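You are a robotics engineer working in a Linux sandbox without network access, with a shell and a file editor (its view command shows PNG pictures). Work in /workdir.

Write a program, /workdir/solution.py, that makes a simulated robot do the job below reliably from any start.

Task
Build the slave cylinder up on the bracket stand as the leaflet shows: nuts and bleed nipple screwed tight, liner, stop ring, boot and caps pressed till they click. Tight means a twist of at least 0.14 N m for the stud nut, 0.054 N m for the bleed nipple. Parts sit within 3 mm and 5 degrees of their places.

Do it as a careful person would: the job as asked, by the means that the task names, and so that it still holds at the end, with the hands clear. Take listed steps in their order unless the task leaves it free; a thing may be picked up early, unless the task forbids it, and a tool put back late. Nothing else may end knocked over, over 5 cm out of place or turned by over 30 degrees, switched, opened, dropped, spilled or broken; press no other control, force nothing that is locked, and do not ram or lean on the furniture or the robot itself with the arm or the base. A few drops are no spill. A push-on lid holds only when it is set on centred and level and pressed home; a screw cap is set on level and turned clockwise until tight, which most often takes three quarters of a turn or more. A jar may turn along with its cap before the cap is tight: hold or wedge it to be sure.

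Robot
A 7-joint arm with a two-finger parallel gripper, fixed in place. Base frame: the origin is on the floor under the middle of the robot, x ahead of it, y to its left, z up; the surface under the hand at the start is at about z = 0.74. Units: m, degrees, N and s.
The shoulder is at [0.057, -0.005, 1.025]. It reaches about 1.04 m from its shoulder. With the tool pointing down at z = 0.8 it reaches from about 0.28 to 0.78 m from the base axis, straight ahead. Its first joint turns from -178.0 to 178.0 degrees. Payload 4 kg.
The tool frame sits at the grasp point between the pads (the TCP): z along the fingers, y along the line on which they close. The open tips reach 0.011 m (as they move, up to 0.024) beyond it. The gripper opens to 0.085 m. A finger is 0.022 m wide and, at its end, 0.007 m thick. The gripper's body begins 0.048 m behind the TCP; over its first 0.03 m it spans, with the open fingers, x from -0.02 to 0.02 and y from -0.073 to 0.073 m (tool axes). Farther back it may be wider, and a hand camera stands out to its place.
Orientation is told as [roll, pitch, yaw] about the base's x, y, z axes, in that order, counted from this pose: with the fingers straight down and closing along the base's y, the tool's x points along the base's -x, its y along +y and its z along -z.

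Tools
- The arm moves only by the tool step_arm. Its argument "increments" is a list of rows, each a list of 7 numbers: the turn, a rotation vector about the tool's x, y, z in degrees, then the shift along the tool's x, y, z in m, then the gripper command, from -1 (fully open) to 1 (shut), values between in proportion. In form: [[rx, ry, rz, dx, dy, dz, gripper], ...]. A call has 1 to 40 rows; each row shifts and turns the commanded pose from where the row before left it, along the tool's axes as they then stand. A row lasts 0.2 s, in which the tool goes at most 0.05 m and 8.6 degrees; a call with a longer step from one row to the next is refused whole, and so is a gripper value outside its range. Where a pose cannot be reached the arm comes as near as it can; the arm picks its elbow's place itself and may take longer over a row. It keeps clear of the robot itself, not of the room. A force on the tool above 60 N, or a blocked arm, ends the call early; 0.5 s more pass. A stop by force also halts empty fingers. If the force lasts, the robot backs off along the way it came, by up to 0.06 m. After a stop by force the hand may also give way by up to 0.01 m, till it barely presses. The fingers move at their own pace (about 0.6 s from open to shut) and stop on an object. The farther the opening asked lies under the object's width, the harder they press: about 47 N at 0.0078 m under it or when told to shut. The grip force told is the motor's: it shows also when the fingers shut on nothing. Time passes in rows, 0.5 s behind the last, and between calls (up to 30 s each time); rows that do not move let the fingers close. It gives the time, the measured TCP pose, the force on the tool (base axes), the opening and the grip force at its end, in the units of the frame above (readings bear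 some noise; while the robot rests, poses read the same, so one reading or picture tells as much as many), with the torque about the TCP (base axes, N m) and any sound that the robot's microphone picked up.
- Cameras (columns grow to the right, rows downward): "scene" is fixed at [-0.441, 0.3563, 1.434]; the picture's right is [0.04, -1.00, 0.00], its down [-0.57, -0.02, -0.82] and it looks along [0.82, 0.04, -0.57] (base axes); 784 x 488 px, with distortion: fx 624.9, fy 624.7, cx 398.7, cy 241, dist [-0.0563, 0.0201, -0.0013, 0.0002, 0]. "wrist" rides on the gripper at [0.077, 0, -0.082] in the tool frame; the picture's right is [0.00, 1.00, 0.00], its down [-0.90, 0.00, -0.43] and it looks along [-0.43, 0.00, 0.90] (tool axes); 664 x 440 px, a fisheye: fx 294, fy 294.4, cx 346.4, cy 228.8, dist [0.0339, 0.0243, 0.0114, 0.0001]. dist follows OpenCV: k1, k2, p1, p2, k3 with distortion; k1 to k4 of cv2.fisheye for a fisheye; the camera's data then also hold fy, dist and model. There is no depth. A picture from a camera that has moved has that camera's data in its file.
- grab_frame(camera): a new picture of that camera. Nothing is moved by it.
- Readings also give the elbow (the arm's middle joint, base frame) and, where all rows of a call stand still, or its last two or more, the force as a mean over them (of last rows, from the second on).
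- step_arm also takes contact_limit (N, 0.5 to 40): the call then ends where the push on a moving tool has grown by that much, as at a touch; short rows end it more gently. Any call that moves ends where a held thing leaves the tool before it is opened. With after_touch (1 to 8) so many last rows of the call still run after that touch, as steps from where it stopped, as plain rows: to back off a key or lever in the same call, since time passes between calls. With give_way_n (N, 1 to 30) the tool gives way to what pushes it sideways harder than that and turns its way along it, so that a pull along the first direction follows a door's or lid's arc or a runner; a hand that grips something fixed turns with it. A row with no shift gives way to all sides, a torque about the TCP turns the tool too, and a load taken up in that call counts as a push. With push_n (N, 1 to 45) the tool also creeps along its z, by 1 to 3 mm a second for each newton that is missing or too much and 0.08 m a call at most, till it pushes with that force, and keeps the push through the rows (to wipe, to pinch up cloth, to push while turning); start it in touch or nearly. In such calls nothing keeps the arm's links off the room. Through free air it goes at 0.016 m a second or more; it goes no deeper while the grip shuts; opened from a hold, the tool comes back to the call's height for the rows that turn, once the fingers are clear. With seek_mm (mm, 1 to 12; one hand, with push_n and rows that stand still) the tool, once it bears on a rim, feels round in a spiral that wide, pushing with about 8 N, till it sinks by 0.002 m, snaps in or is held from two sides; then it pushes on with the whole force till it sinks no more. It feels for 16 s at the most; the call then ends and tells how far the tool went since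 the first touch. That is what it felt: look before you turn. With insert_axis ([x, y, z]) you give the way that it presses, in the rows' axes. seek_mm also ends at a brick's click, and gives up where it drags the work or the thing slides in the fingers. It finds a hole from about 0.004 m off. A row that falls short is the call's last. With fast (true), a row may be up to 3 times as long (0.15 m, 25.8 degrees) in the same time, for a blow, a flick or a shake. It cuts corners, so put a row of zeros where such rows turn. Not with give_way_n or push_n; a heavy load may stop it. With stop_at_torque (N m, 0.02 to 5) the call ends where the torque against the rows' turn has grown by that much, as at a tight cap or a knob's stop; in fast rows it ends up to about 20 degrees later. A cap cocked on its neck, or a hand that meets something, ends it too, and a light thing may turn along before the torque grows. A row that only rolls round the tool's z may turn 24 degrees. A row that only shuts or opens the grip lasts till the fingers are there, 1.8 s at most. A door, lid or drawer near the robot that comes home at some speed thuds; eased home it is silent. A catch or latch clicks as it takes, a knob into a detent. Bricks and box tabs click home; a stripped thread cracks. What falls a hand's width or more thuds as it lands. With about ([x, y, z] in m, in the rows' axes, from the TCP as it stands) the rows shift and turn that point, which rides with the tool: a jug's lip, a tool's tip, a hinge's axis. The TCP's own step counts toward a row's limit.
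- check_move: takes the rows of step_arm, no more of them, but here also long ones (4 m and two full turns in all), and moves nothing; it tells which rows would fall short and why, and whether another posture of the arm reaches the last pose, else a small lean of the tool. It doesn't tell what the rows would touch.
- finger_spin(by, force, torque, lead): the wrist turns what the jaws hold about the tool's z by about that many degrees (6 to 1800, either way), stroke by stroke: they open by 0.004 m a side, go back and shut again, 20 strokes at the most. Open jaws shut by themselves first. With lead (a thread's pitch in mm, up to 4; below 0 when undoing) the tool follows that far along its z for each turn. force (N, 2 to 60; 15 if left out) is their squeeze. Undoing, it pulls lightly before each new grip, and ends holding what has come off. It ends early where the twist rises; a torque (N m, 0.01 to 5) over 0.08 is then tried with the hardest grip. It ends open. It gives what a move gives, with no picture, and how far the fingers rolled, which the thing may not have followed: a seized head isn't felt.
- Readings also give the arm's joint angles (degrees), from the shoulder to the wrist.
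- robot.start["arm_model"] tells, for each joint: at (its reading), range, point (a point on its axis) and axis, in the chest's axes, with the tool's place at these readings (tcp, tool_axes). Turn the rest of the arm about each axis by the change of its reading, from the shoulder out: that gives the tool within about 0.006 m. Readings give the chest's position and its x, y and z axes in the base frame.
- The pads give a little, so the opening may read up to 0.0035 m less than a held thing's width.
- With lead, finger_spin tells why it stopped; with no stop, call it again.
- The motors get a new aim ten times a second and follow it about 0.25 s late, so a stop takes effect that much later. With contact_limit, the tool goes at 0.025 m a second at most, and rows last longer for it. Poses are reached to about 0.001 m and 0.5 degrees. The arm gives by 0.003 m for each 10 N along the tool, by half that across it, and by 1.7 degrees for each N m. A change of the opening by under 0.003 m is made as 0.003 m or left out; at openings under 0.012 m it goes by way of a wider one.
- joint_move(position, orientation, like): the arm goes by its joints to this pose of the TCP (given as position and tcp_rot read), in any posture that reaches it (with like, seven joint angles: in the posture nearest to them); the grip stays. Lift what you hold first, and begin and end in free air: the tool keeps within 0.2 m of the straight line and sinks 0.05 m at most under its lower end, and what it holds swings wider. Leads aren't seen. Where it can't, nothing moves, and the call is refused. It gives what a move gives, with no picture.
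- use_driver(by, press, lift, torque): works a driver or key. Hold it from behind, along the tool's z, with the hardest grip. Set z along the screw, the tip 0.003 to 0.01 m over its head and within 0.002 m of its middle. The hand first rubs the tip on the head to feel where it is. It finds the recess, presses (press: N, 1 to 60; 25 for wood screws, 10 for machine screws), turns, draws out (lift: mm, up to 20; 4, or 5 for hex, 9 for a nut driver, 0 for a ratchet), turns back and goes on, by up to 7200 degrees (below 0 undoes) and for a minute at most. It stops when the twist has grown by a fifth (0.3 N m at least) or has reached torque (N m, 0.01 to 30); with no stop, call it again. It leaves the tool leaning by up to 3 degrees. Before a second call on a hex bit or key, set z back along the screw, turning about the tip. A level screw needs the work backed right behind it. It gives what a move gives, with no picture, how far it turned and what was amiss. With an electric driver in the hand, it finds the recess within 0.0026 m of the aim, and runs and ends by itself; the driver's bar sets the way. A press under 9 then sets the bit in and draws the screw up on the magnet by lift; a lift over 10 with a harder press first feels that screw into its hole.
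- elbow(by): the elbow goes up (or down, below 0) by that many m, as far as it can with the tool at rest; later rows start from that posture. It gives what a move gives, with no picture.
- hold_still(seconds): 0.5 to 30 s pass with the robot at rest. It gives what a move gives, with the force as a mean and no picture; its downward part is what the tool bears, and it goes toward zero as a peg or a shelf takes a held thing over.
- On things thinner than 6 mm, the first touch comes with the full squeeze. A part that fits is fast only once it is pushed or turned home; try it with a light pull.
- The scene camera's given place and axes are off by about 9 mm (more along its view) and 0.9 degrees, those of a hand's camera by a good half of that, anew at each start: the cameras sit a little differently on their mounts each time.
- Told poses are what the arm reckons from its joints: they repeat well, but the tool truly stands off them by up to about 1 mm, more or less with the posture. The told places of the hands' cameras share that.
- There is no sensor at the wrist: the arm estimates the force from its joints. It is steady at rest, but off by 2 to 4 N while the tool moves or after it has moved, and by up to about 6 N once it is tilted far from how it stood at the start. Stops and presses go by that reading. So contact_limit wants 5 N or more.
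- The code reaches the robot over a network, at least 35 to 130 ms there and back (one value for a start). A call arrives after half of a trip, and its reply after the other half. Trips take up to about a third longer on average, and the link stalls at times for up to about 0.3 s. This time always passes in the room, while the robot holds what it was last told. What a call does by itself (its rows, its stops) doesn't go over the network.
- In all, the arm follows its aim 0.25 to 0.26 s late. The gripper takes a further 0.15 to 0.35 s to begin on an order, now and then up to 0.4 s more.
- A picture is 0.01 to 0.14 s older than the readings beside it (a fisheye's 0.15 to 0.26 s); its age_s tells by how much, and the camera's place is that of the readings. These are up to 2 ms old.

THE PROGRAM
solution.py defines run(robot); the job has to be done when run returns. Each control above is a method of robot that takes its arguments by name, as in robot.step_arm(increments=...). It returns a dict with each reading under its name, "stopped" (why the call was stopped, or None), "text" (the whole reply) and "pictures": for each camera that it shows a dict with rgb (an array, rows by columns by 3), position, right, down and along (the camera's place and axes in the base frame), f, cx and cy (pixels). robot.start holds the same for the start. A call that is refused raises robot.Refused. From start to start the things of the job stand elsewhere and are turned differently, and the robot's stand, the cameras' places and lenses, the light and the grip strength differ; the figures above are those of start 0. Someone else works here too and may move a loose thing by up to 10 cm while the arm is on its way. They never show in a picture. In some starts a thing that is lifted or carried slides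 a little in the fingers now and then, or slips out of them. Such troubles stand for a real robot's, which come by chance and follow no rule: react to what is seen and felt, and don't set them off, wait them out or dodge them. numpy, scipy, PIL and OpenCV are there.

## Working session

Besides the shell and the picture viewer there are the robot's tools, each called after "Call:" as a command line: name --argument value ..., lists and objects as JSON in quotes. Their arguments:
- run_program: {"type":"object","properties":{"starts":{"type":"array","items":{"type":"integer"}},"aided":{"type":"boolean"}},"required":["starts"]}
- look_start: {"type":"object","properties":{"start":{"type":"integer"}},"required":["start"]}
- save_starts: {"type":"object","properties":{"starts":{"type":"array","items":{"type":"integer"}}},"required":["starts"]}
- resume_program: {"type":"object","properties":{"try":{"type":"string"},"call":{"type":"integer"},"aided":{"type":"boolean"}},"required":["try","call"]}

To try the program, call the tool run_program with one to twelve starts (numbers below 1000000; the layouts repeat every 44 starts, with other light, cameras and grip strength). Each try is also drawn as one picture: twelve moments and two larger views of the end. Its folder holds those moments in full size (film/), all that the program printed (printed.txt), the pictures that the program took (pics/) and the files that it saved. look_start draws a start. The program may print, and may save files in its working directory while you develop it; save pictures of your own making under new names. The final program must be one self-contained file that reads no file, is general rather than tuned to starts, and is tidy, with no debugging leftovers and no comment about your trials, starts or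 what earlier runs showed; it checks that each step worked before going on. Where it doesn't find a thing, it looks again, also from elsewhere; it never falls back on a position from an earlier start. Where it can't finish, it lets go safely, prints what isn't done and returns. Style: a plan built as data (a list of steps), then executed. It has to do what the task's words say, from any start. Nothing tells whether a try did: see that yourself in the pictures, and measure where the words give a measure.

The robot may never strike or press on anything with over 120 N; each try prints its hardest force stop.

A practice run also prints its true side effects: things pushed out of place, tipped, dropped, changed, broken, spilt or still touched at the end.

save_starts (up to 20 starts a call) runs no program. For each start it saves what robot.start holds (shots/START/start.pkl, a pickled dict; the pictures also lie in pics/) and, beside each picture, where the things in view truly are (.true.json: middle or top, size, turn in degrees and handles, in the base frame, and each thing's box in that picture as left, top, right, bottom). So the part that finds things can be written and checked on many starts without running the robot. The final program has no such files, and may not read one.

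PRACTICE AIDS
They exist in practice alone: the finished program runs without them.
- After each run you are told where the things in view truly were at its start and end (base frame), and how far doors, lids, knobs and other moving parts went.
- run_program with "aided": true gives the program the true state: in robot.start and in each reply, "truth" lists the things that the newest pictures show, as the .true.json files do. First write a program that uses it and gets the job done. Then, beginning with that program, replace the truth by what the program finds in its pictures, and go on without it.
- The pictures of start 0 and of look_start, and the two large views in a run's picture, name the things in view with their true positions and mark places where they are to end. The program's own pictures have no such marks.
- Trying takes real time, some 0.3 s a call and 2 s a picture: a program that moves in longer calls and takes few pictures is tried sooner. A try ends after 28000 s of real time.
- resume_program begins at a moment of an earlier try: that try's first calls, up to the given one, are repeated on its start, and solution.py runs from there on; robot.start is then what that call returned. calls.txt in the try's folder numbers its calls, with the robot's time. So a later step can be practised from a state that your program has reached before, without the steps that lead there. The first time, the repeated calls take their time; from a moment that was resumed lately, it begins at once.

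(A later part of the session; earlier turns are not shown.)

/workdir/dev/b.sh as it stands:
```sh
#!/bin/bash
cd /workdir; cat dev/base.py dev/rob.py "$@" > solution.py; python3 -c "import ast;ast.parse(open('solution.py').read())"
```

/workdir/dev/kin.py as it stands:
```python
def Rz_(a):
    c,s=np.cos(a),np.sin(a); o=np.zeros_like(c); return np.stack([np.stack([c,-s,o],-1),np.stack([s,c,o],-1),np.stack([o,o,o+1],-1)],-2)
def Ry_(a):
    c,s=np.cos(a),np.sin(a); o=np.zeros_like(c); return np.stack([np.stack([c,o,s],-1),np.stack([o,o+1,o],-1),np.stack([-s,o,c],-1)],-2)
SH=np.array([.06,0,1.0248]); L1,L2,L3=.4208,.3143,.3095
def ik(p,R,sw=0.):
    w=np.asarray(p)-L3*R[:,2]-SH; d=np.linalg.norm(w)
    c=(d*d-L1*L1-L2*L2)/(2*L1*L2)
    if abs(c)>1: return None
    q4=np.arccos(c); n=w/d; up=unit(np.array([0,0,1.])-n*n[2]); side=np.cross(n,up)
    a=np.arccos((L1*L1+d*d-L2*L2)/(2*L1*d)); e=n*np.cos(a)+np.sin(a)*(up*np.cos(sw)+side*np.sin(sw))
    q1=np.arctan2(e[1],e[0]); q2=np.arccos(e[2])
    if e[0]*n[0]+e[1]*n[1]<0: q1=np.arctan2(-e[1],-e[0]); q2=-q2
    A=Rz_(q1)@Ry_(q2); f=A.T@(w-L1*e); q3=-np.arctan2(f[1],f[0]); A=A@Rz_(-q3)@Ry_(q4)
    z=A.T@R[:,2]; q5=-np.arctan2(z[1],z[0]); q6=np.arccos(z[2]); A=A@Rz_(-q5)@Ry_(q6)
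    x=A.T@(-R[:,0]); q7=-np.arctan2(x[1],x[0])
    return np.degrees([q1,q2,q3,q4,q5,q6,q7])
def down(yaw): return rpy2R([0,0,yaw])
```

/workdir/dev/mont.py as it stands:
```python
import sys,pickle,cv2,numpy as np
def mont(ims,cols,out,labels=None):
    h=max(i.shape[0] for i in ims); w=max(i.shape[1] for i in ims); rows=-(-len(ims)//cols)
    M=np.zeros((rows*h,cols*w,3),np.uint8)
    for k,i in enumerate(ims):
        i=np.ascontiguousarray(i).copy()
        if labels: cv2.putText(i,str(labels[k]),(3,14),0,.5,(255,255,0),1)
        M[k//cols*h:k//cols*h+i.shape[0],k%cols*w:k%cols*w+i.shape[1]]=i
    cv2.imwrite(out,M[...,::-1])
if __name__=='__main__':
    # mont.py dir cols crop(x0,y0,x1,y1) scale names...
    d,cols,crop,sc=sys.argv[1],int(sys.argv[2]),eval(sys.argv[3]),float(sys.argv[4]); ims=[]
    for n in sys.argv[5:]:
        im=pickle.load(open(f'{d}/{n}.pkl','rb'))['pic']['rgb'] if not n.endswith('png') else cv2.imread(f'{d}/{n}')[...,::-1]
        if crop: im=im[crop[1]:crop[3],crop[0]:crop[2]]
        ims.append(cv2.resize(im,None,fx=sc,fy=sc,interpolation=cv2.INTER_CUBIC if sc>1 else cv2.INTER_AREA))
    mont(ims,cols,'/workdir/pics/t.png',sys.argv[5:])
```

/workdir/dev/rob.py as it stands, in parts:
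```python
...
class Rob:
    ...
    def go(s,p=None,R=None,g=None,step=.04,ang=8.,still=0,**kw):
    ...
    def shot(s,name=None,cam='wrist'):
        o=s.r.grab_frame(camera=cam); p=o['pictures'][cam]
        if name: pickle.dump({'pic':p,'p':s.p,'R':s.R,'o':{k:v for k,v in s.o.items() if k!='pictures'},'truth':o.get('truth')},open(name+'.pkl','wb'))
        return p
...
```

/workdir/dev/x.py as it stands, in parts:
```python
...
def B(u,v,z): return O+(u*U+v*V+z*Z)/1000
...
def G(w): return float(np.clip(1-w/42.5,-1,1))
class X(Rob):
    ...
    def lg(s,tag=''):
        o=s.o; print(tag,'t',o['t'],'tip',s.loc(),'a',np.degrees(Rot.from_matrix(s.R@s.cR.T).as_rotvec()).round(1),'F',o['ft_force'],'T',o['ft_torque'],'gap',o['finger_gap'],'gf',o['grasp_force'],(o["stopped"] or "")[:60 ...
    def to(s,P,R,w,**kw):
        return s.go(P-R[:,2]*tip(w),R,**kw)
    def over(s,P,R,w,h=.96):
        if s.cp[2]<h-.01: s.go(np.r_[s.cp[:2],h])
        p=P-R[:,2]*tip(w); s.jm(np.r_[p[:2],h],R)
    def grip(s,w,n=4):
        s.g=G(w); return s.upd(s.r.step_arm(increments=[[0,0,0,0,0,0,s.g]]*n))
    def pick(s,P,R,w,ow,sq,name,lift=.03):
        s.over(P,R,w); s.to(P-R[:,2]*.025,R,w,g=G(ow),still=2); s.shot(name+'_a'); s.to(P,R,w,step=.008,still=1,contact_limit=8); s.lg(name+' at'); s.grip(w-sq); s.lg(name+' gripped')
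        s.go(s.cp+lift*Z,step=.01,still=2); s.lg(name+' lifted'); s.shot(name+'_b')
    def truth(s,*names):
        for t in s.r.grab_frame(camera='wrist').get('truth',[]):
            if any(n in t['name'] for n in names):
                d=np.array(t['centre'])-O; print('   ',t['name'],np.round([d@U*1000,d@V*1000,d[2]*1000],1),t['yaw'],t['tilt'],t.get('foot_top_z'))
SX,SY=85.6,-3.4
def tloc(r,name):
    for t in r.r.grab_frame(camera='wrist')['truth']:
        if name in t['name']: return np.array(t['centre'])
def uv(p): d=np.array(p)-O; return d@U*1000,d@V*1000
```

Call:
resume_program --try "015_start3" --call 242 --aided true

```text
start 3: the program ran to its end; ended at 715 s after 109 calls; force stops 0; side effects: none; picture: runs/016_start3/film.png
truly, at the start (base frame, m): flange gasket middle [0.199, 0.628, 0.761], turned -45.0 degrees; cylinder barrel middle [0.205, 0.464, 0.793], turned -45.0 degrees; thick washer middle [0.12, 0.566, 0.761], turned -45.0 degrees; thick washer middle [0.156, 0.53, 0.761], turned -45.0 degrees; return spring middle [0.709, 0.184, 0.769], turned 13.0 degrees; cup seal middle [0.517, 0.025, 0.757], turned -139.0 degrees; cylinder piston middle [0.522, 0.189, 0.765], turned -55.0 degrees; clutch rod middle [0.672, 0.17, 0.789], turned -45.0 degrees; steel liner middle [0.279, 0.541, 0.76], turned -45.0 degrees; stud nut middle [0.081, 0.527, 0.763], turned -45.0 degrees; stud nut middle [0.117, 0.491, 0.763], turned -45.0 degrees; brass stop ring middle [0.556, 0.282, 0.756], turned 135.0 degrees; bleed nipple middle [0.601, 0.265, 0.758], turned -110.0 degrees; red dust cap middle [0.546, -0.073, 0.746], turned -91.0 degrees; rubber boot middle [0.668, 0.072, 0.77], turned -166.0 degrees; blue rod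 tip middle [0.636, 0.154, 0.76], turned -76.0 degrees
truly, at the end (base frame, m): flange gasket middle [0.448, 0.325, 0.821], turned -45.0 degrees; cylinder barrel middle [0.451, 0.328, 0.81], turned -46.0 degrees; thick washer middle [0.421, 0.353, 0.83], turned -23.0 degrees; thick washer middle [0.477, 0.296, 0.83], turned -47.0 degrees; return spring middle [0.624, 0.211, 0.769], turned 16.0 degrees; cylinder piston middle [0.447, 0.326, 0.798], turned -56.0 degrees; clutch rod middle [0.672, 0.17, 0.789], turned -45.0 degrees; steel liner middle [0.369, 0.405, 0.812], turned -135.0 degrees; stud nut middle [0.421, 0.353, 0.834], turned -114.0 degrees; stud nut middle [0.477, 0.296, 0.834], turned -153.0 degrees; brass stop ring middle [0.556, 0.282, 0.756], turned 135.0 degrees; bleed nipple middle [0.601, 0.265, 0.758], turned -110.0 degrees; red dust cap middle [0.546, -0.073, 0.746], turned -91.0 degrees; rubber boot middle [0.667, 0.072, 0.77], turned -166.0 degrees; blue rod tip middle [0.636, 0.154, 0.76], turned -76.0 degrees; bracket stand middle [0.408, 0.366, 0.797], turned -45.0 degrees
 gap 0.0215 gf 2.9  
down t 667.9 tip [ 85.79  -3.27 100.46] a [-0.1 -0.1  0.1] F [1.2, 1.5, 0.0] T [0.01, 0.02, 0.07] gap 0.0215 gf 3.5  
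open t 669.7 tip [ 85.85  -3.2  101.25] a [-0.1 -0.1  0.1] F [1.2, 1.5, 0.0] T [0.01, 0.02, 0.06] gap 0.0331 gf 0.1  
    return spring [292.   40.4  16.7] 16.0 0 [0.752, 0.786]
    cup seal [85.6 -3.4 27.7] -142.0 0 [0.775, 0.785]
    cylinder piston [234.8 -46.5  12.7] -55.0 0 [0.752, 0.778]
    brass stop ring [193.7  42.6   3.7] 135.0 0 [0.752, 0.761]
piston at t 678.0 tip [236.21 -47.67  19.41] a [-0.1 -0.1  0.1] F [1.0, 1.3, 1.0] T [0.02, 0.16, -0.12] gap 0.0391 gf 0.1  
piston gripped t 680.1 tip [236.19 -47.6   18.3 ] a [-0.1 -0.1  0.1] F [1.0, 1.3, 1.0] T [0.0, 0.17, -0.11] gap 0.0244 gf 18.2  
piston lifted t 681.9 tip [235.9  -47.74  48.3 ] a [-0.1 -0.1  0.1] F [0.7, 1.2, -0.1] T [-0.11, 0.01, -0.05] gap 0.0244 gf 17.9  
above t 688.1 tip [ 85.86  -3.62 120.5 ] a [-0.1 -0.1  0.1] F [1.3, 1.4, 1.1] T [-0.01, 0.18, 0.04] gap 0.0244 gf 17.9  
down t 691.0 tip [ 85.35  -3.62 100.8 ] a [0.  0.  0.1] F [-1.1, 1.9, 1.3] T [-0.16, 0.06, -0.04] gap 0.0244 gf 18.1  
open t 692.7 tip [ 85.7   -3.41 101.52] a [0.  0.  0.1] F [2.8, 1.6, 0.0] T [-0.1, 0.28, -0.06] gap 0.0328 gf 0.0  
    return spring [292.   40.4  16.7] 16.0 0 [0.752, 0.786]
    cup seal [85.6 -3.4 27.7] -142.0 0 [0.775, 0.785]
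    cylinder piston [85.6 -3.4 45.7] -56.0 0 [0.785, 0.811]
    brass stop ring [193.7  42.6   3.7] 135.0 0 [0.752, 0.761]
ring at t 701.3 tip [193.29  42.16  11.61] a [-0.1 -0.   0.1] F [0.5, 1.6, 1.1] T [-0.07, -0.12, -0.05] gap 0.0429 gf 0.1 stopped in row 5: the force on the tool changed by as much a 
ring gripped t 703.1 tip [193.18  42.27  10.06] a [0.  0.  0.1] F [0.5, 2.2, 1.6] T [0.05, -0.03, 0.11] gap 0.0255 gf 0.1  
ring lifted t 704.9 tip [193.44  42.48  39.7 ] a [-0.1 -0.1  0.1] F [-0.2, 0.8, 1.2] T [-0.06, -0.22, -0.13] gap 0.0261 gf 0.1  
above t 710.5 tip [ 85.6   -3.59 106.6 ] a [-0.1 -0.   0.1] F [0.9, 1.5, 1.8] T [0.12, 0.14, -0.05] gap 0.0261 gf 0.1  
down t 712.0 tip [85.6  -2.74 99.5 ] a [-0.1 -0.   0.1] F [0.9, 1.3, 1.0] T [0.0, 0.08, 0.05] gap 0.0261 gf 0.0  
open t 713.8 tip [ 85.67  -2.67 100.44] a [-0.1 -0.   0.1] F [0.9, 1.3, 1.0] T [0.02, 0.07, 0.06] gap 0.0368 gf 0.0  
    return spring [292.   40.4  16.7] 16.0 0 [0.752, 0.786]
    cup seal [85.6 -3.4 27.7] -142.0 0 [0.775, 0.785]
    cylinder piston [85.6 -3.4 45.7] -56.0 0 [0.785, 0.811]
    brass stop ring [193.7  42.6   3.7] 135.0 0 [0.752, 0.761]
```

```bash
cd /workdir; cut -c1-170 runs/016_start3/printed.txt; tail -1 runs/016_start3/calls.txt; python3 dev/mont.py runs/016_start3 4 "(220,150,470,370)" 2 spring_a spring_b spring_c spring_e seal_a seal_b seal_c seal_e piston_a piston_b piston_c piston_e ring_a ring_b ring_c ring_e
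```

```text
nut1 at t 456.5 tip [-315.39 -120.31    9.22] a [-0.4 -0.1 -0.2] F [0.3, 1.1, 1.9] T [-0.04, -0.12, -0.02] gap 0.0264 gf 0.1  
nut1 gripped t 458.4 tip [-315.36 -120.34    8.65] a [-0.2 -0.1 -0.2] F [0.3, 1.1, 1.9] T [-0.02, -0.1, -0.01] gap 0.0128 gf 21.6  
nut1 lifted t 460.2 tip [-315.29 -119.84   38.65] a [-0.2 -0.1 -0.2] F [0.8, -0.4, -0.1] T [0.29, 0.11, -0.17] gap 0.0128 gf 21.9  
above t 466.2 tip [47.25 -3.35 94.85] a [ 0.1 -0.1 -0.2] F [1.4, 2.1, 0.6] T [-0.07, 0.2, -0.06] gap 0.0128 gf 21.9  
down t 468.0 tip [47.72 -3.41 86.85] a [-0.3 -0.1 -0.2] F [0.9, 0.0, 2.0] T [0.13, 0.13, 0.07] gap 0.0128 gf 22.2 stopped in row 6: the force on the tool changed by as mu
strokes t 485.3 tip [47.63 -3.55 85.15] a [  0.1  -0.1 -60.1] F [0.8, -0.4, 0.5] T [0.09, 0.17, 0.04] gap 0.0128 gf 21.9  
strokes t 500.2 tip [47.86 -3.56 83.75] a [  0.1  -0.  -60.3] F [2.6, -0.4, 2.1] T [0.17, 0.13, 0.01] gap 0.0128 gf 22.6  
strokes t 515.4 tip [47.93 -3.61 83.05] a [  0.   -0.1 -59.9] F [1.4, -1.1, 4.0] T [0.07, 0.1, 0.03] gap 0.0128 gf 22.1  
strokes t 530.6 tip [47.79 -3.63 80.95] a [  0.1  -0.  -60.3] F [2.0, -1.3, 1.5] T [-0.01, 0.1, -0.05] gap 0.0128 gf 22.4  
strokes t 545.7 tip [47.34 -3.13 79.05] a [  0.2   0.2 -60.1] F [2.6, -1.6, 1.6] T [0.17, 0.06, -0.02] gap 0.0128 gf 22.0  
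strokes t 561.2 tip [47.38 -3.31 78.45] a [  0.2  -0.1 -59.8] F [0.6, 0.4, 3.1] T [0.02, 0.02, -0.06] gap 0.0128 gf 22.4  
strokes t 564.8 tip [47.45 -3.39 78.35] a [  0.2  -0.1 -60. ] F [-0.1, -0.7, 1.8] T [0.27, -0.1, -0.04] gap 0.0128 gf 22.3  
strokes t 568.4 tip [47.7  -3.48 78.35] a [  0.1  -0.1 -59.9] F [2.9, -0.6, 2.6] T [0.2, 0.23, -0.02] gap 0.0128 gf 21.8  
strokes t 572.0 tip [48.3  -3.67 78.55] a [  0.2  -0.1 -60. ] F [1.8, -0.1, 4.7] T [-0.08, 0.0, -0.18] gap 0.0128 gf 22.5  
strokes t 576.0 tip [47.96 -3.4  78.55] a [  0.2   0.1 -59.7] F [-0.4, -1.5, 4.1] T [0.16, 0.11, -0.14] gap 0.0128 gf 22.1  
strokes t 579.5 tip [47.94 -3.44 78.65] a [  0.1   0.1 -59.6] F [0.6, 0.3, 3.8] T [-0.03, 0.06, 0.12] gap 0.0133 gf 22.2  
strokes t 583.1 tip [48.03 -3.44 78.55] a [  0.1  -0.1 -59.8] F [1.2, 0.3, 5.0] T [0.01, -0.01, -0.1] gap 0.0133 gf 22.3  
strokes t 587.2 tip [47.31 -3.24 78.55] a [  0.2  -0.1 -59.8] F [-1.1, -0.5, 6.5] T [0.15, -0.02, -0.08] gap 0.0133 gf 20.2  
strokes t 591.2 tip [47.82 -3.49 78.45] a [ -0.1  -0.2 -60.3] F [0.1, -0.8, 5.6] T [0.03, 0.08, -0.19] gap 0.0133 gf 22.8  
strokes t 595.7 tip [47.15 -3.06 78.45] a [ -0.2  -0.1 -60.1] F [1.1, 0.6, 7.0] T [-0.06, 0.19, -0.14] gap 0.0133 gf 21.7  
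strokes t 600.2 tip [47.48 -3.28 78.45] a [  0.2   0.2 -59.9] F [-1.4, 0.7, 8.3] T [-0.01, -0.02, -0.27] gap 0.0133 gf 24.3  
strokes t 604.5 tip [48.51 -3.69 78.15] a [  0.    0.  -59.8] F [-1.0, -0.9, 10.5] T [-0.07, 0.07, -0.24] gap 0.0133 gf 21.8  
strokes t 608.6 tip [47.1  -2.96 78.25] a [  0.1   0.3 -60. ] F [-1.4, -0.4, 9.5] T [0.13, -0.1, -0.07] gap 0.0133 gf 20.8  
strokes t 612.6 tip [48.03 -3.57 78.25] a [ -0.    0.1 -59.7] F [-0.6, -1.8, 13.1] T [0.18, 0.06, -0.07] gap 0.0133 gf 24.0  
strokes t 616.5 tip [47.43 -3.14 78.45] a [  0.1  -0.  -60. ] F [-0.5, -0.7, 10.8] T [-0.01, 0.02, -0.19] gap 0.0133 gf 23.4  
    stud nut [48.1 -2.7 81.6] -109.0 0 [0.831, 0.837]
    stud nut [128.   -3.4  81.6] -153.0 0 [0.831, 0.837]
hard t 620.2 tip [47.94 -3.32 78.47] a [  0.2  -0.1 -29.3] F [-1.4, -2.1, 9.3] T [-0.22, -0.04, 0.17] gap 0.0148 gf 45.3  
    stud nut [48.1 -2.7 81.6] -114.0 0 [0.831, 0.837]
    stud nut [128.   -3.4  81.6] -153.0 0 [0.831, 0.837]
spring at t 631.1 tip [370.53  81.12  25.41] a [-0.1  0.1  0.2] F [0.5, 1.4, 2.3] T [-0.08, -0.21, 0.05] gap 0.0383 gf 0.1  
spring gripped t 633.0 tip [370.53  81.12  24.06] a [-0.1  0.1  0.2] F [0.4, 1.4, 2.3] T [-0.12, -0.23, 0.03] gap 0.0215 gf 0.1  
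spring lifted t 634.8 tip [370.6   81.19  53.44] a [-0.1  0.1  0.2] F [0.3, 0.4, 0.7] T [0.29, -0.08, -0.03] gap 0.0212 gf 0.1  
above t 641.9 tip [ 85.29  -3.48 126.44] a [-0.1 -0.1  0. ] F [0.8, -0.3, 0.5] T [0.15, 0.16, -0.11] gap 0.0212 gf 0.0  
down t 645.4 tip [ 85.15  -3.2  100.24] a [-0.1 -0.1  0. ] F [1.7, 1.1, 2.2] T [0.1, 0.23, -0.09] gap 0.0212 gf 0.1  
open t 647.2 tip [ 85.15  -3.2  101.  ] a [-0.1 -0.1  0.1] F [1.6, 1.1, 2.2] T [0.08, 0.22, -0.1] gap 0.0325 gf 0.1  
    return spring [292.   40.4  16.7] 16.0 0 [0.752, 0.786]
    cup seal [ 347.9 -166.8    4.7] -139.0 0 [0.752, 0.762]
    cylinder piston [234.8 -46.5  12.7] -55.0 0 [0.752, 0.778]
    brass stop ring [193.7  42.6   3.7] 135.0 0 [0.752, 0.761]
seal at t 656.2 tip [ 347.69 -166.89    6.01] a [-0.1 -0.1  0.1] F [0.4, 1.6, 0.6] T [-0.02, 0.01, 0.12] gap 0.0391 gf 0.0  
seal gripped t 658.0 tip [ 347.7  -166.85    4.76] a [-0.1 -0.2  0.1] F [0.4, 1.6, 0.9] T [-0.02, 0.05, 0.11] gap 0.0215 gf 3.3  
seal lifted t 659.8 tip [ 347.7  -167.42   34.56] a [-0.1 -0.2  0.1] F [0.4, 0.7, -0.5] T [0.07, -0.03, 0.06] gap 0.0215 gf 2.7  
above t 666.4 tip [ 85.86  -3.76 107.76] a [-0.1 -0.1  0.1] F [0.8, 2.3, 0.3] T [-0.21, 0.04, 0.06] gap 0.0215 gf 2.9  
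down t 667.9 tip [ 85.79  -3.27 100.46] a [-0.1 -0.1  0.1] F [1.2, 1.5, 0.0] T [0.01, 0.02, 0.07] gap 0.0215 gf 3.5  
open t 669.7 tip [ 85.85  -3.2  101.25] a [-0.1 -0.1  0.1] F [1.2, 1.5, 0.0] T [0.01, 0.02, 0.06] gap 0.0331 gf 0.1  
    return spring [292.   40.4  16.7] 16.0 0 [0.752, 0.786]
    cup seal [85.6 -3.4 27.7] -142.0 0 [0.775, 0.785]
    cylinder piston [234.8 -46.5  12.7] -55.0 0 [0.752, 0.778]
    brass stop ring [193.7  42.6   3.7] 135.0 0 [0.752, 0.761]
piston at t 678.0 tip [236.21 -47.67  19.41] a [-0.1 -0.1  0.1] F [1.0, 1.3, 1.0] T [0.02, 0.16, -0.12] gap 0.0391 gf 0.1  
piston gripped t 680.1 tip [236.19 -47.6   18.3 ] a [-0.1 -0.1  0.1] F [1.0, 1.3, 1.0] T [0.0, 0.17, -0.11] gap 0.0244 gf 18.2  
piston lifted t 681.9 tip [235.9  -47.74  48.3 ] a [-0.1 -0.1  0.1] F [0.7, 1.2, -0.1] T [-0.11, 0.01, -0.05] gap 0.0244 gf 17.9  
above t 688.1 tip [ 85.86  -3.62 120.5 ] a [-0.1 -0.1  0.1] F [1.3, 1.4, 1.1] T [-0.01, 0.18, 0.04] gap 0.0244 gf 17.9  
down t 691.0 tip [ 85.35  -3.62 100.8 ] a [0.  0.  0.1] F [-1.1, 1.9, 1.3] T [-0.16, 0.06, -0.04] gap 0.0244 gf 18.1  
open t 692.7 tip [ 85.7   -3.41 101.52] a [0.  0.  0.1] F [2.8, 1.6, 0.0] T [-0.1, 0.28, -0.06] gap 0.0328 gf 0.0  
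    return spring [292.   40.4  16.7] 16.0 0 [0.752, 0.786]
    cup seal [85.6 -3.4 27.7] -142.0 0 [0.775, 0.785]
    cylinder piston [85.6 -3.4 45.7] -56.0 0 [0.785, 0.811]
    brass stop ring [193.7  42.6   3.7] 135.0 0 [0.752, 0.761]
ring at t 701.3 tip [193.29  42.16  11.61] a [-0.1 -0.   0.1] F [0.5, 1.6, 1.1] T [-0.07, -0.12, -0.05] gap 0.0429 gf 0.1 stopped in row 5: the force on the tool changed 
ring gripped t 703.1 tip [193.18  42.27  10.06] a [0.  0.  0.1] F [0.5, 2.2, 1.6] T [0.05, -0.03, 0.11] gap 0.0255 gf 0.1  
ring lifted t 704.9 tip [193.44  42.48  39.7 ] a [-0.1 -0.1  0.1] F [-0.2, 0.8, 1.2] T [-0.06, -0.22, -0.13] gap 0.0261 gf 0.1  
above t 710.5 tip [ 85.6   -3.59 106.6 ] a [-0.1 -0.   0.1] F [0.9, 1.5, 1.8] T [0.12, 0.14, -0.05] gap 0.0261 gf 0.1  
down t 712.0 tip [85.6  -2.74 99.5 ] a [-0.1 -0.   0.1] F [0.9, 1.3, 1.0] T [0.0, 0.08, 0.05] gap 0.0261 gf 0.0  
open t 713.8 tip [ 85.67  -2.67 100.44] a [-0.1 -0.   0.1] F [0.9, 1.3, 1.0] T [0.02, 0.07, 0.06] gap 0.0368 gf 0.0  
    return spring [292.   40.4  16.7] 16.0 0 [0.752, 0.786]
    cup seal [85.6 -3.4 27.7] -142.0 0 [0.775, 0.785]
    cylinder piston [85.6 -3.4 45.7] -56.0 0 [0.785, 0.811]
    brass stop ring [193.7  42.6   3.7] 135.0 0 [0.752, 0.761]
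351 715.3 s grab_frame
```

View /workdir/pics/t.png

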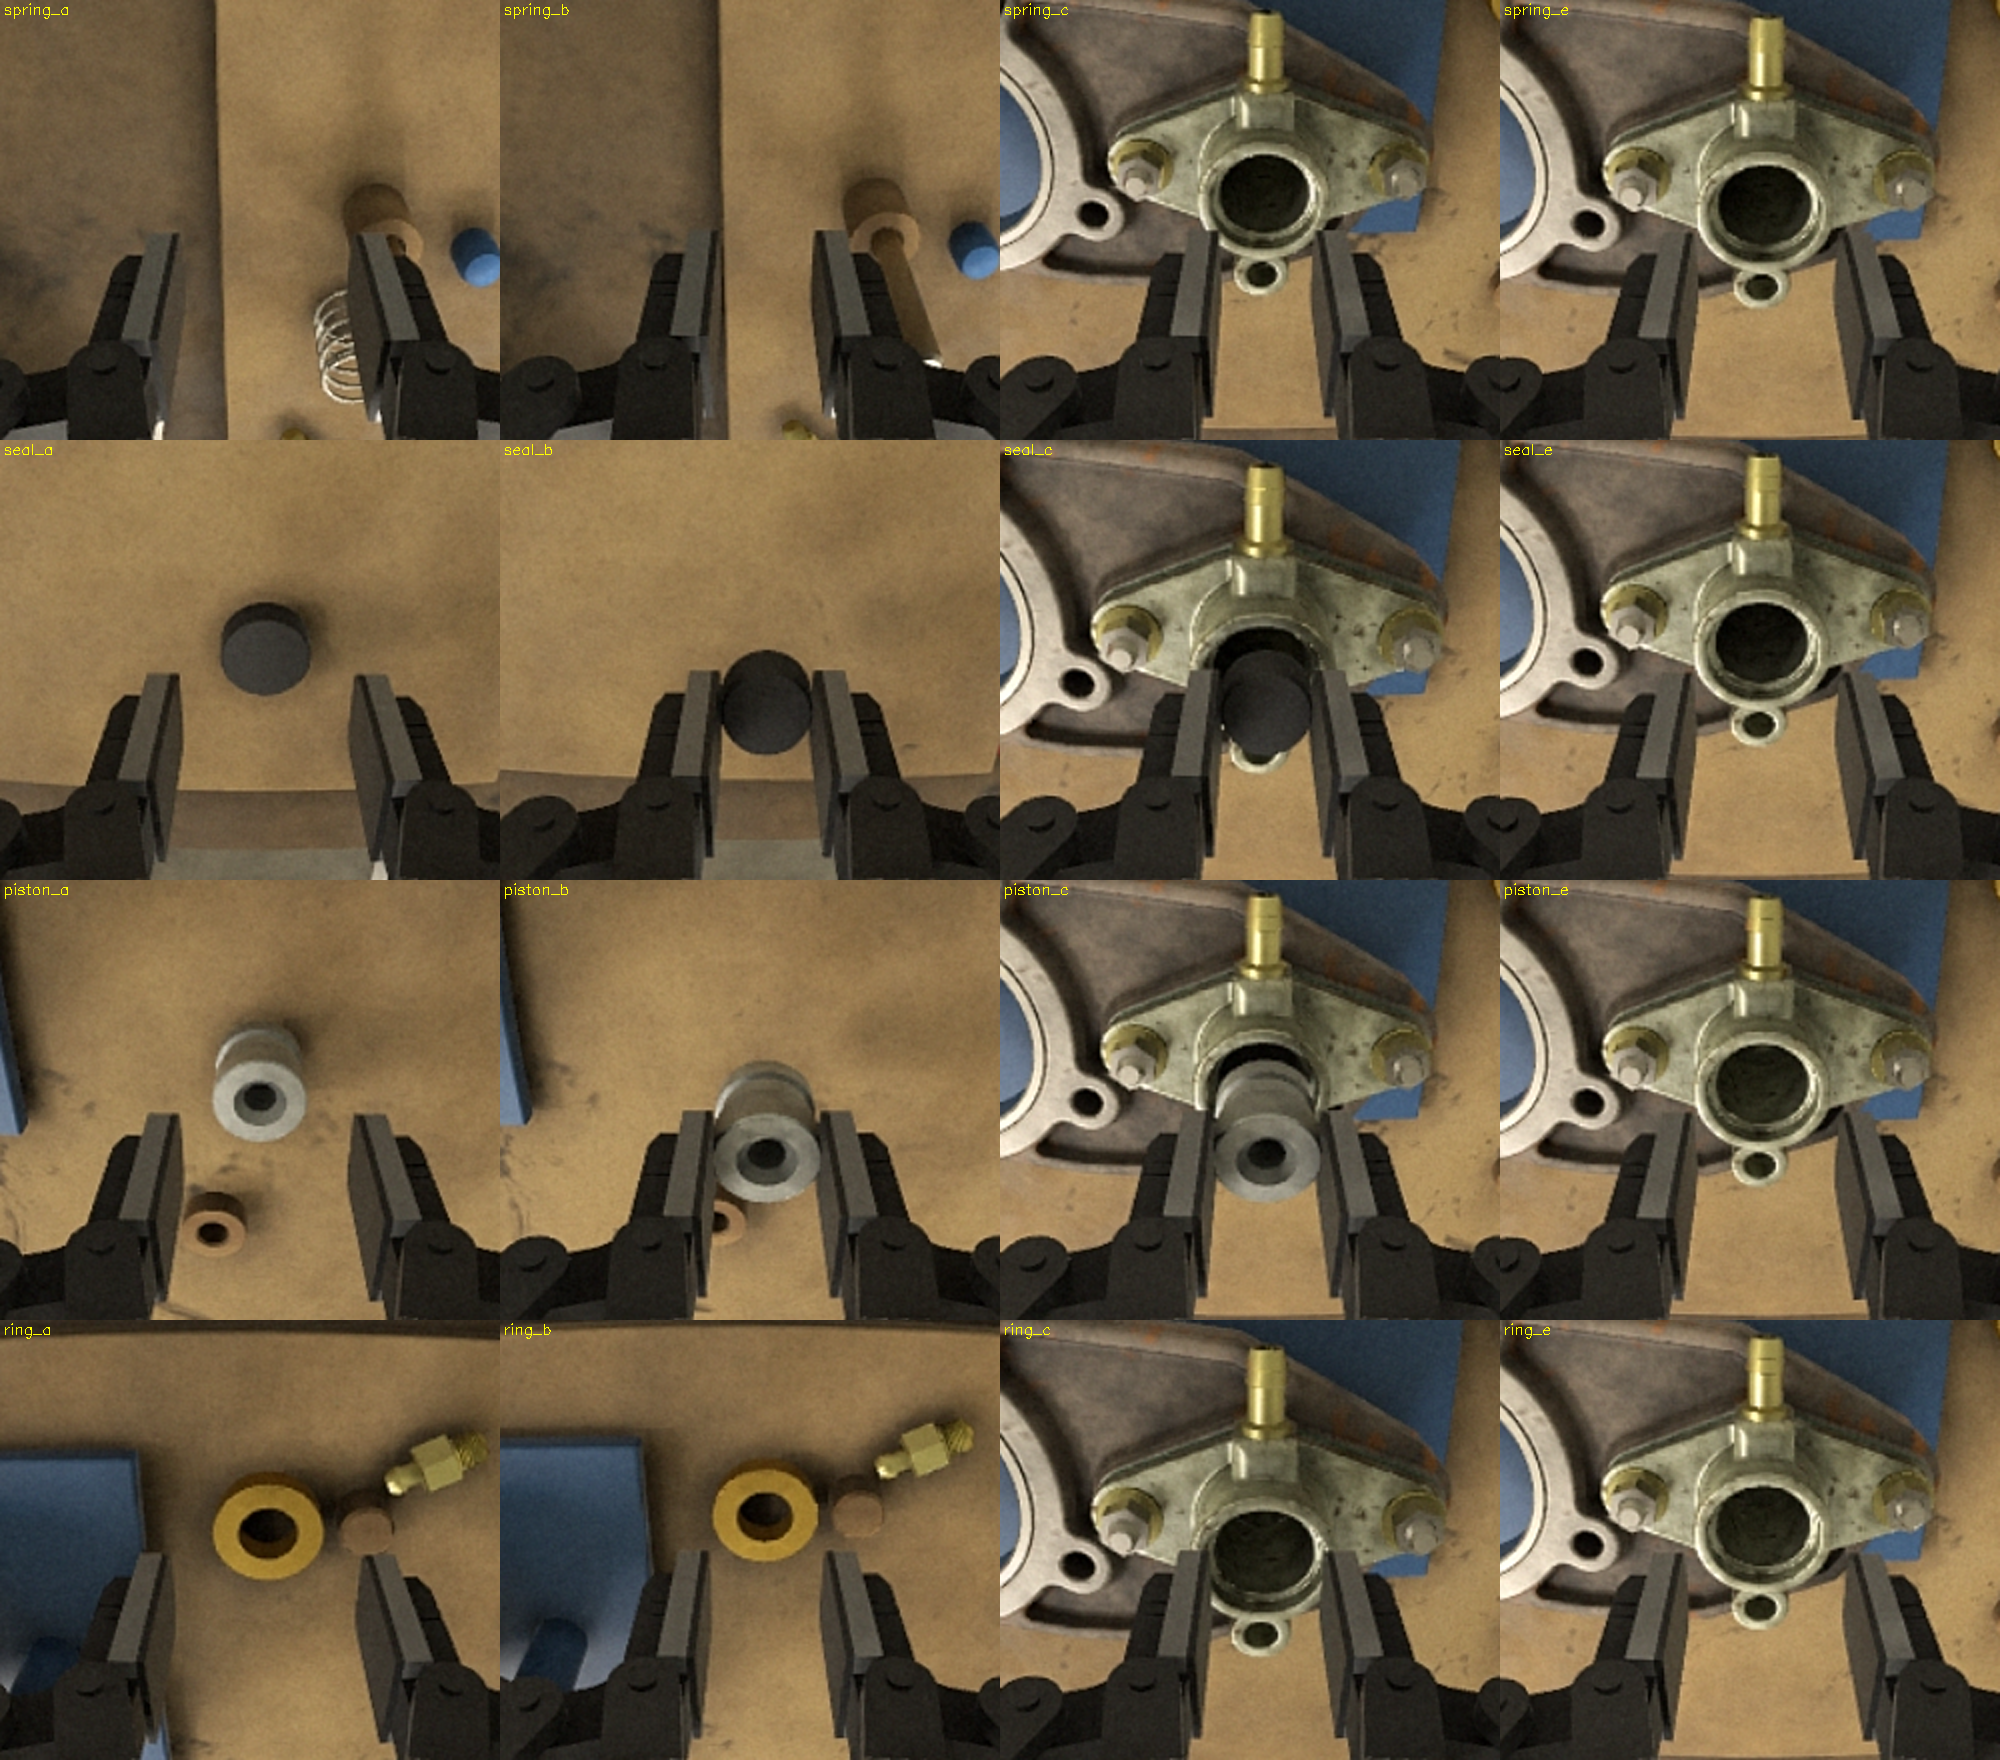

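```bash
cd /workdir/dev; grep -n -E " 6(1[6-9]|2[0-9])\." ../runs/016_start3/calls.txt; cat > e10.py <<'E'
def press(r,P,R,w,name,fmax=45):
    r.grip(w); r.to(P+.004*Z,R,w,still=1); r.to(P-.012*Z,R,w,step=.002,contact_limit=6); r.lg(name+' touch')
    for k in range(14):
        if 'heard' in r.o: break
        r.go(r.cp-.0015*Z,still=1); r.lg('press')
        if r.o['ft_force'][2]>fmax: break
    r.go(r.cp+.03*Z,still=2)
def run(robot):
    r=X(robot); np.set_printoptions(suppress=True); r.g=G(19)
    for name,c,w,h,gz,yaw,sq in (('spring',[.7085,.184],24,34,24,170,3),('seal',[.517,.025],25,10,5,225,3),('piston',[.522,.189],25,26,18,225,3),('ring',[.556,.282],29,9,5,135,3)):
        u,v=uv([*c,0]); R=down(yaw)
        r.over(B(u,v,0),R,w); r.to(B(u,v,85),R,w,still=2); u,v=uv(tloc(r,name)); print(name,u,v)
        r.pick(B(u,v,gz),R,w,w+12,sq,name); R=down(225)
        r.over(B(SX,SY,0),R,w); r.to(B(SX,SY,99.6+gz+3),R,w,still=2); r.lg('above'); r.shot(name+'_c')
        r.to(B(SX,SY,100.4),R,w,step=.002,contact_limit=5); r.lg('down')
        r.grip(w+8); r.lg('open'); r.go(r.cp+.02*Z,still=2); r.shot(name+'_e'); r.truth(name)
    press(r,B(SX,SY,101),R,14,'ring'); r.shot('ring_f'); r.truth('ring','piston','seal','spring','nipple')
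E
./b.sh dev/kin.py dev/x.py dev/e10.py
```

```text
277:277 616.5 s step_arm
278:278 616.6 s grab_frame
279:279 616.7 s grab_frame
280:280 620.2 s step_arm
281:281 620.4 s grab_frame
282:282 622.0 s step_arm
283:283 623.0 s step_arm
284:284 624.0 s step_arm
285:285 627.4 s joint_move
286:286 629.2 s step_arm
287:287 629.3 s grab_frame
```

Call:
resume_program --try "016_start3" --call 284 --aided true

```text
start 3: the program ran to its end; ended at 758 s after 103 calls; force stops 1, the hardest at 65 N; side effects: none; picture: runs/017_start3/film.png
truly, at the start (base frame, m): flange gasket middle [0.199, 0.628, 0.761], turned -45.0 degrees; cylinder barrel middle [0.205, 0.464, 0.793], turned -45.0 degrees; thick washer middle [0.12, 0.566, 0.761], turned -45.0 degrees; thick washer middle [0.156, 0.53, 0.761], turned -45.0 degrees; return spring middle [0.709, 0.184, 0.769], turned 13.0 degrees; cup seal middle [0.517, 0.025, 0.757], turned -139.0 degrees; cylinder piston middle [0.522, 0.189, 0.765], turned -55.0 degrees; clutch rod middle [0.672, 0.17, 0.789], turned -45.0 degrees; steel liner middle [0.279, 0.541, 0.76], turned -45.0 degrees; stud nut middle [0.081, 0.527, 0.763], turned -45.0 degrees; stud nut middle [0.117, 0.491, 0.763], turned -45.0 degrees; brass stop ring middle [0.556, 0.282, 0.756], turned 135.0 degrees; bleed nipple middle [0.601, 0.265, 0.758], turned -110.0 degrees; red dust cap middle [0.546, -0.073, 0.746], turned -91.0 degrees; rubber boot middle [0.668, 0.072, 0.77], turned -166.0 degrees; blue rod tip middle [0.636, 0.154, 0.76], turned -76.0 degrees
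truly, at the end (base frame, m): flange gasket middle [0.433, 0.308, 0.821], turned -52.0 degrees; cylinder barrel middle [0.435, 0.311, 0.81], turned -52.0 degrees; thick washer middle [0.409, 0.339, 0.83], turned -29.0 degrees; thick washer middle [0.457, 0.276, 0.83], turned -53.0 degrees; cylinder piston middle [0.431, 0.31, 0.832], turned -63.0 degrees; clutch rod middle [0.672, 0.17, 0.789], turned -45.0 degrees; steel liner middle [0.363, 0.397, 0.812], turned -142.0 degrees; stud nut middle [0.408, 0.339, 0.834], turned -120.0 degrees; stud nut middle [0.458, 0.277, 0.834], turned -160.0 degrees; brass stop ring middle [0.556, 0.282, 0.756], turned 135.0 degrees; bleed nipple middle [0.601, 0.265, 0.758], turned -110.0 degrees; red dust cap middle [0.546, -0.073, 0.746], turned -91.0 degrees; rubber boot middle [0.667, 0.072, 0.77], turned -166.0 degrees; blue rod tip middle [0.636, 0.154, 0.76], turned -76.0 degrees; bracket stand middle [0.397, 0.353, 0.797], turned -52.0 degrees; slave cylinder job board middle [0.364, 0.322, 0.758], turned -45.0 degrees
 107.34] a [0.  0.  0.2] F [0.3, 2.8, 0.4] T [-0.27, -0.02, 0.03] gap 0.0267 gf 0.1  
down t 734.4 tip [ 85.91  -2.91 100.34] a [0.  0.  0.2] F [1.3, 2.6, 1.0] T [-0.21, 0.12, 0.1] gap 0.0267 gf 0.1  
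open t 736.2 tip [ 85.91  -2.91 101.14] a [0.  0.  0.2] F [1.3, 2.7, 1.0] T [-0.21, 0.11, 0.11] gap 0.0368 gf 0.1  
    return spring [ 86.3 -25.3  39.7] 55.0 0 [0.775, 0.809]
    brass stop ring [193.7  42.6   3.7] 135.0 0 [0.752, 0.761]
ring touch t 742.5 tip [85.63 -3.06 98.96] a [0.  0.  0.2] F [0.5, 1.1, 2.0] T [0.01, 0.04, -0.02] gap 0.0139 gf 0.1 stopped in row 7: the force on the tool changed by as much a 
press t 743.6 tip [85.63 -3.06 98.96] a [0.  0.  0.2] F [0.1, 0.7, 4.9] T [-0.04, 0.08, -0.01] gap 0.0139 gf 0.1  
press t 744.6 tip [85.63 -3.06 98.96] a [0.  0.  0.2] F [-0.4, 0.4, 6.6] T [-0.05, 0.09, -0.01] gap 0.0139 gf 0.0  
press t 745.6 tip [85.63 -3.06 98.96] a [0.  0.  0.2] F [-0.7, 0.0, 8.4] T [-0.07, 0.12, 0.0] gap 0.0139 gf 0.0  
press t 746.6 tip [85.63 -3.06 98.96] a [0.  0.  0.2] F [-1.5, -0.6, 11.8] T [-0.14, 0.15, -0.01] gap 0.0139 gf 0.0  
press t 747.7 tip [85.63 -3.06 98.96] a [0.  0.  0.2] F [-1.9, -1.0, 13.7] T [-0.13, 0.16, 0.0] gap 0.0139 gf 0.0  
press t 748.7 tip [85.67 -3.06 98.96] a [-0.1 -0.1  0.2] F [-2.7, -1.7, 17.0] T [-0.18, 0.23, 0.01] gap 0.0139 gf 0.1  
press t 749.7 tip [85.63 -3.06 98.96] a [0.  0.  0.2] F [-3.0, -2.1, 18.7] T [-0.17, 0.25, -0.01] gap 0.0139 gf 0.3  
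press t 750.7 tip [85.63 -3.06 98.86] a [0.  0.  0.2] F [-3.8, -2.7, 22.2] T [-0.22, 0.3, 0.01] gap 0.0139 gf 0.2  
press t 751.8 tip [85.7  -2.98 98.86] a [0.  0.  0.2] F [-4.3, -3.1, 24.0] T [-0.25, 0.32, 0.01] gap 0.0139 gf 0.7  
press t 752.8 tip [85.7  -2.98 98.86] a [0.  0.  0.2] F [-5.0, -3.9, 27.3] T [-0.25, 0.35, 0.0] gap 0.0145 gf 1.6  
press t 753.8 tip [85.7  -2.98 98.86] a [0.  0.  0.2] F [-5.4, -4.1, 29.1] T [-0.28, 0.36, 0.02] gap 0.0145 gf 1.0  
press t 754.8 tip [85.77 -2.91 98.86] a [0.  0.  0.2] F [-6.1, -4.8, 32.5] T [-0.32, 0.42, 0.01] gap 0.0145 gf 1.5  
press t 755.8 tip [85.77 -2.91 98.86] a [0.  0.  0.2] F [-6.4, -5.2, 34.2] T [-0.34, 0.43, 0.02] gap 0.0145 gf 2.2  
press t 756.9 tip [85.84 -2.84 98.86] a [0.  0.  0.2] F [-7.2, -5.9, 37.6] T [-0.34, 0.48, 0.0] gap 0.0145 gf 2.0  
    return spring [ 86.3 -25.3  39.7] 55.0 0 [0.775, 0.809]
    cylinder piston [ 85.6 -26.   79.6] -63.0 0 [0.819, 0.845]
    brass stop ring [193.7  42.6   3.7] 135.0 0 [0.752, 0.761]
    bleed nipple [237.6  62.4   5.7] -110.0 90 [0.752, 0.764]
```

```bash
cd /workdir; cut -c1-170 runs/017_start3/printed.txt; tail -1 runs/017_start3/calls.txt; python3 dev/mont.py runs/017_start3 4 "(220,150,470,370)" 2 spring_a spring_b spring_c spring_e seal_e piston_e ring_b ring_c ring_e ring_f
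```

```text
spring 370.52564 80.7371126899999
spring at t 635.5 tip [370.63  80.69  25.  ] a [-0.  -0.1 -0.2] F [1.4, 1.5, 1.1] T [-0.03, 0.1, -0.09] gap 0.0365 gf 0.1  
spring gripped t 637.3 tip [370.28  81.04  23.63] a [-0.  -0.1 -0.2] F [1.4, 1.0, 0.2] T [0.08, 0.14, -0.1] gap 0.0232 gf 16.6  
spring lifted t 639.2 tip [370.14  81.04  53.93] a [-0.  -0.1 -0.2] F [1.2, 1.4, -0.6] T [0.0, 0.16, -0.09] gap 0.0232 gf 16.9  
above t 645.5 tip [ 85.81  -3.62 126.63] a [-0.1 -0.1 -0.1] F [1.3, 0.9, 1.1] T [0.07, 0.24, -0.1] gap 0.0232 gf 17.3  
down t 649.1 tip [85.36 -2.98 99.73] a [-0.1 -0.1 -0.1] F [1.5, 1.4, -0.1] T [0.0, 0.11, 0.0] gap 0.0232 gf 16.6  
open t 650.9 tip [ 85.36  -2.98 100.5 ] a [-0.1 -0.1 -0.1] F [1.6, 1.3, 0.0] T [0.02, 0.09, -0.02] gap 0.0325 gf 0.1  
    return spring [85.6 -2.  39.7] 61.0 0 [0.775, 0.809]
seal 347.89811999999995 -166.75138731000004
seal at t 665.1 tip [ 347.51 -167.03    5.3 ] a [-0.1 -0.1 -0.1] F [0.8, 0.4, 1.2] T [0.14, 0.0, -0.02] gap 0.0365 gf 0.1  
seal gripped t 667.0 tip [ 347.52 -167.03    4.39] a [-0.1 -0.1 -0.1] F [0.8, 0.5, 1.7] T [0.12, -0.01, -0.01] gap 0.0223 gf 2.2  
seal lifted t 668.8 tip [ 348.43 -166.68   35.09] a [-0.1 -0.1 -0.1] F [1.0, 1.1, -0.1] T [0.07, 0.0, -0.11] gap 0.0223 gf 2.4  
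above t 675.9 tip [ 85.6   -3.41 107.09] a [-0.1 -0.1 -0.1] F [2.1, -0.6, 0.7] T [0.27, 0.24, -0.03] gap 0.0223 gf 2.1  
down t 677.5 tip [85.96 -3.34 99.69] a [-0.1 -0.1 -0.1] F [0.9, 0.9, 0.4] T [0.17, 0.12, -0.07] gap 0.0223 gf 2.0  
open t 679.3 tip [ 85.88  -3.27 100.45] a [-0.1 -0.1 -0.1] F [0.9, 0.8, 0.5] T [0.18, 0.11, -0.09] gap 0.0331 gf 0.1  
    cup seal [84.9 -2.7 61.6] -132.0 0 [0.809, 0.819]
piston 234.76052000000004 -46.54268731000005
piston at t 691.3 tip [234.8  -46.44  18.37] a [-0.1  0.  -0.1] F [1.4, 0.7, 2.0] T [-0.03, 0.11, -0.06] gap 0.0371 gf 0.0  
piston gripped t 693.3 tip [234.8 -46.4  17.6] a [-0.1 -0.1 -0.1] F [1.5, 0.8, 2.0] T [-0.04, 0.13, -0.04] gap 0.0244 gf 18.1  
piston lifted t 695.1 tip [234.73 -46.47  47.5 ] a [-0.1 -0.1 -0.1] F [-0.2, 1.3, 0.4] T [-0.02, 0.01, -0.08] gap 0.0244 gf 18.3  
above t 701.5 tip [ 85.32  -2.84 121.2 ] a [-0.1 -0.1 -0.1] F [0.8, 1.8, 1.5] T [-0.04, 0.06, 0.02] gap 0.0244 gf 18.3  
down t 704.4 tip [ 85.18  -2.9  101.6 ] a [ 0.1 -0.2 -0. ] F [1.3, 4.0, 0.8] T [-0.08, -0.03, -0.05] gap 0.0244 gf 17.7  
open t 706.0 tip [ 85.39  -2.73 101.32] a [ 0.  -0.1 -0. ] F [0.6, 1.8, 0.2] T [-0.15, 0.11, -0.1] gap 0.0328 gf 0.1  
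    cylinder piston [85.6 -3.4 79.6] -57.0 0 [0.819, 0.845]
ring 86.26742 -2.7018673100000528
ring at t 721.2 tip [86.19 -3.18 88.48] a [ 1.1 -0.8 -0. ] F [-0.5, 0.6, 3.3] T [0.0, 0.12, -0.01] gap 0.038 gf 0.0 stopped in row 2: the force on the tool changed by as 
ring gripped t 722.8 tip [86.23 -3.44 88.57] a [ 0.8 -0.6 -0. ] F [-0.7, 0.7, 4.3] T [-0.53, 0.62, 0.0] gap 0.0371 gf 40.8  
ring lifted t 724.6 tip [86.47 -8.52 92.07] a [-0.1  0.4 -0.4] F [1.4, 2.5, -34.5] T [-0.1, -0.38, -0.24] gap 0.0371 gf 41.1  
above t 732.8 tip [ 85.77  -2.91 107.34] a [0.  0.  0.2] F [0.3, 2.8, 0.4] T [-0.27, -0.02, 0.03] gap 0.0267 gf 0.1  
down t 734.4 tip [ 85.91  -2.91 100.34] a [0.  0.  0.2] F [1.3, 2.6, 1.0] T [-0.21, 0.12, 0.1] gap 0.0267 gf 0.1  
open t 736.2 tip [ 85.91  -2.91 101.14] a [0.  0.  0.2] F [1.3, 2.7, 1.0] T [-0.21, 0.11, 0.11] gap 0.0368 gf 0.1  
    return spring [ 86.3 -25.3  39.7] 55.0 0 [0.775, 0.809]
    brass stop ring [193.7  42.6   3.7] 135.0 0 [0.752, 0.761]
ring touch t 742.5 tip [85.63 -3.06 98.96] a [0.  0.  0.2] F [0.5, 1.1, 2.0] T [0.01, 0.04, -0.02] gap 0.0139 gf 0.1 stopped in row 7: the force on the tool changed by as
press t 743.6 tip [85.63 -3.06 98.96] a [0.  0.  0.2] F [0.1, 0.7, 4.9] T [-0.04, 0.08, -0.01] gap 0.0139 gf 0.1  
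press t 744.6 tip [85.63 -3.06 98.96] a [0.  0.  0.2] F [-0.4, 0.4, 6.6] T [-0.05, 0.09, -0.01] gap 0.0139 gf 0.0  
press t 745.6 tip [85.63 -3.06 98.96] a [0.  0.  0.2] F [-0.7, 0.0, 8.4] T [-0.07, 0.12, 0.0] gap 0.0139 gf 0.0  
press t 746.6 tip [85.63 -3.06 98.96] a [0.  0.  0.2] F [-1.5, -0.6, 11.8] T [-0.14, 0.15, -0.01] gap 0.0139 gf 0.0  
press t 747.7 tip [85.63 -3.06 98.96] a [0.  0.  0.2] F [-1.9, -1.0, 13.7] T [-0.13, 0.16, 0.0] gap 0.0139 gf 0.0  
press t 748.7 tip [85.67 -3.06 98.96] a [-0.1 -0.1  0.2] F [-2.7, -1.7, 17.0] T [-0.18, 0.23, 0.01] gap 0.0139 gf 0.1  
press t 749.7 tip [85.63 -3.06 98.96] a [0.  0.  0.2] F [-3.0, -2.1, 18.7] T [-0.17, 0.25, -0.01] gap 0.0139 gf 0.3  
press t 750.7 tip [85.63 -3.06 98.86] a [0.  0.  0.2] F [-3.8, -2.7, 22.2] T [-0.22, 0.3, 0.01] gap 0.0139 gf 0.2  
press t 751.8 tip [85.7  -2.98 98.86] a [0.  0.  0.2] F [-4.3, -3.1, 24.0] T [-0.25, 0.32, 0.01] gap 0.0139 gf 0.7  
press t 752.8 tip [85.7  -2.98 98.86] a [0.  0.  0.2] F [-5.0, -3.9, 27.3] T [-0.25, 0.35, 0.0] gap 0.0145 gf 1.6  
press t 753.8 tip [85.7  -2.98 98.86] a [0.  0.  0.2] F [-5.4, -4.1, 29.1] T [-0.28, 0.36, 0.02] gap 0.0145 gf 1.0  
press t 754.8 tip [85.77 -2.91 98.86] a [0.  0.  0.2] F [-6.1, -4.8, 32.5] T [-0.32, 0.42, 0.01] gap 0.0145 gf 1.5  
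press t 755.8 tip [85.77 -2.91 98.86] a [0.  0.  0.2] F [-6.4, -5.2, 34.2] T [-0.34, 0.43, 0.02] gap 0.0145 gf 2.2  
press t 756.9 tip [85.84 -2.84 98.86] a [0.  0.  0.2] F [-7.2, -5.9, 37.6] T [-0.34, 0.48, 0.0] gap 0.0145 gf 2.0  
    return spring [ 86.3 -25.3  39.7] 55.0 0 [0.775, 0.809]
    cylinder piston [ 85.6 -26.   79.6] -63.0 0 [0.819, 0.845]
    brass stop ring [193.7  42.6   3.7] 135.0 0 [0.752, 0.761]
    bleed nipple [237.6  62.4   5.7] -110.0 90 [0.752, 0.764]
387 758.3 s grab_frame
```

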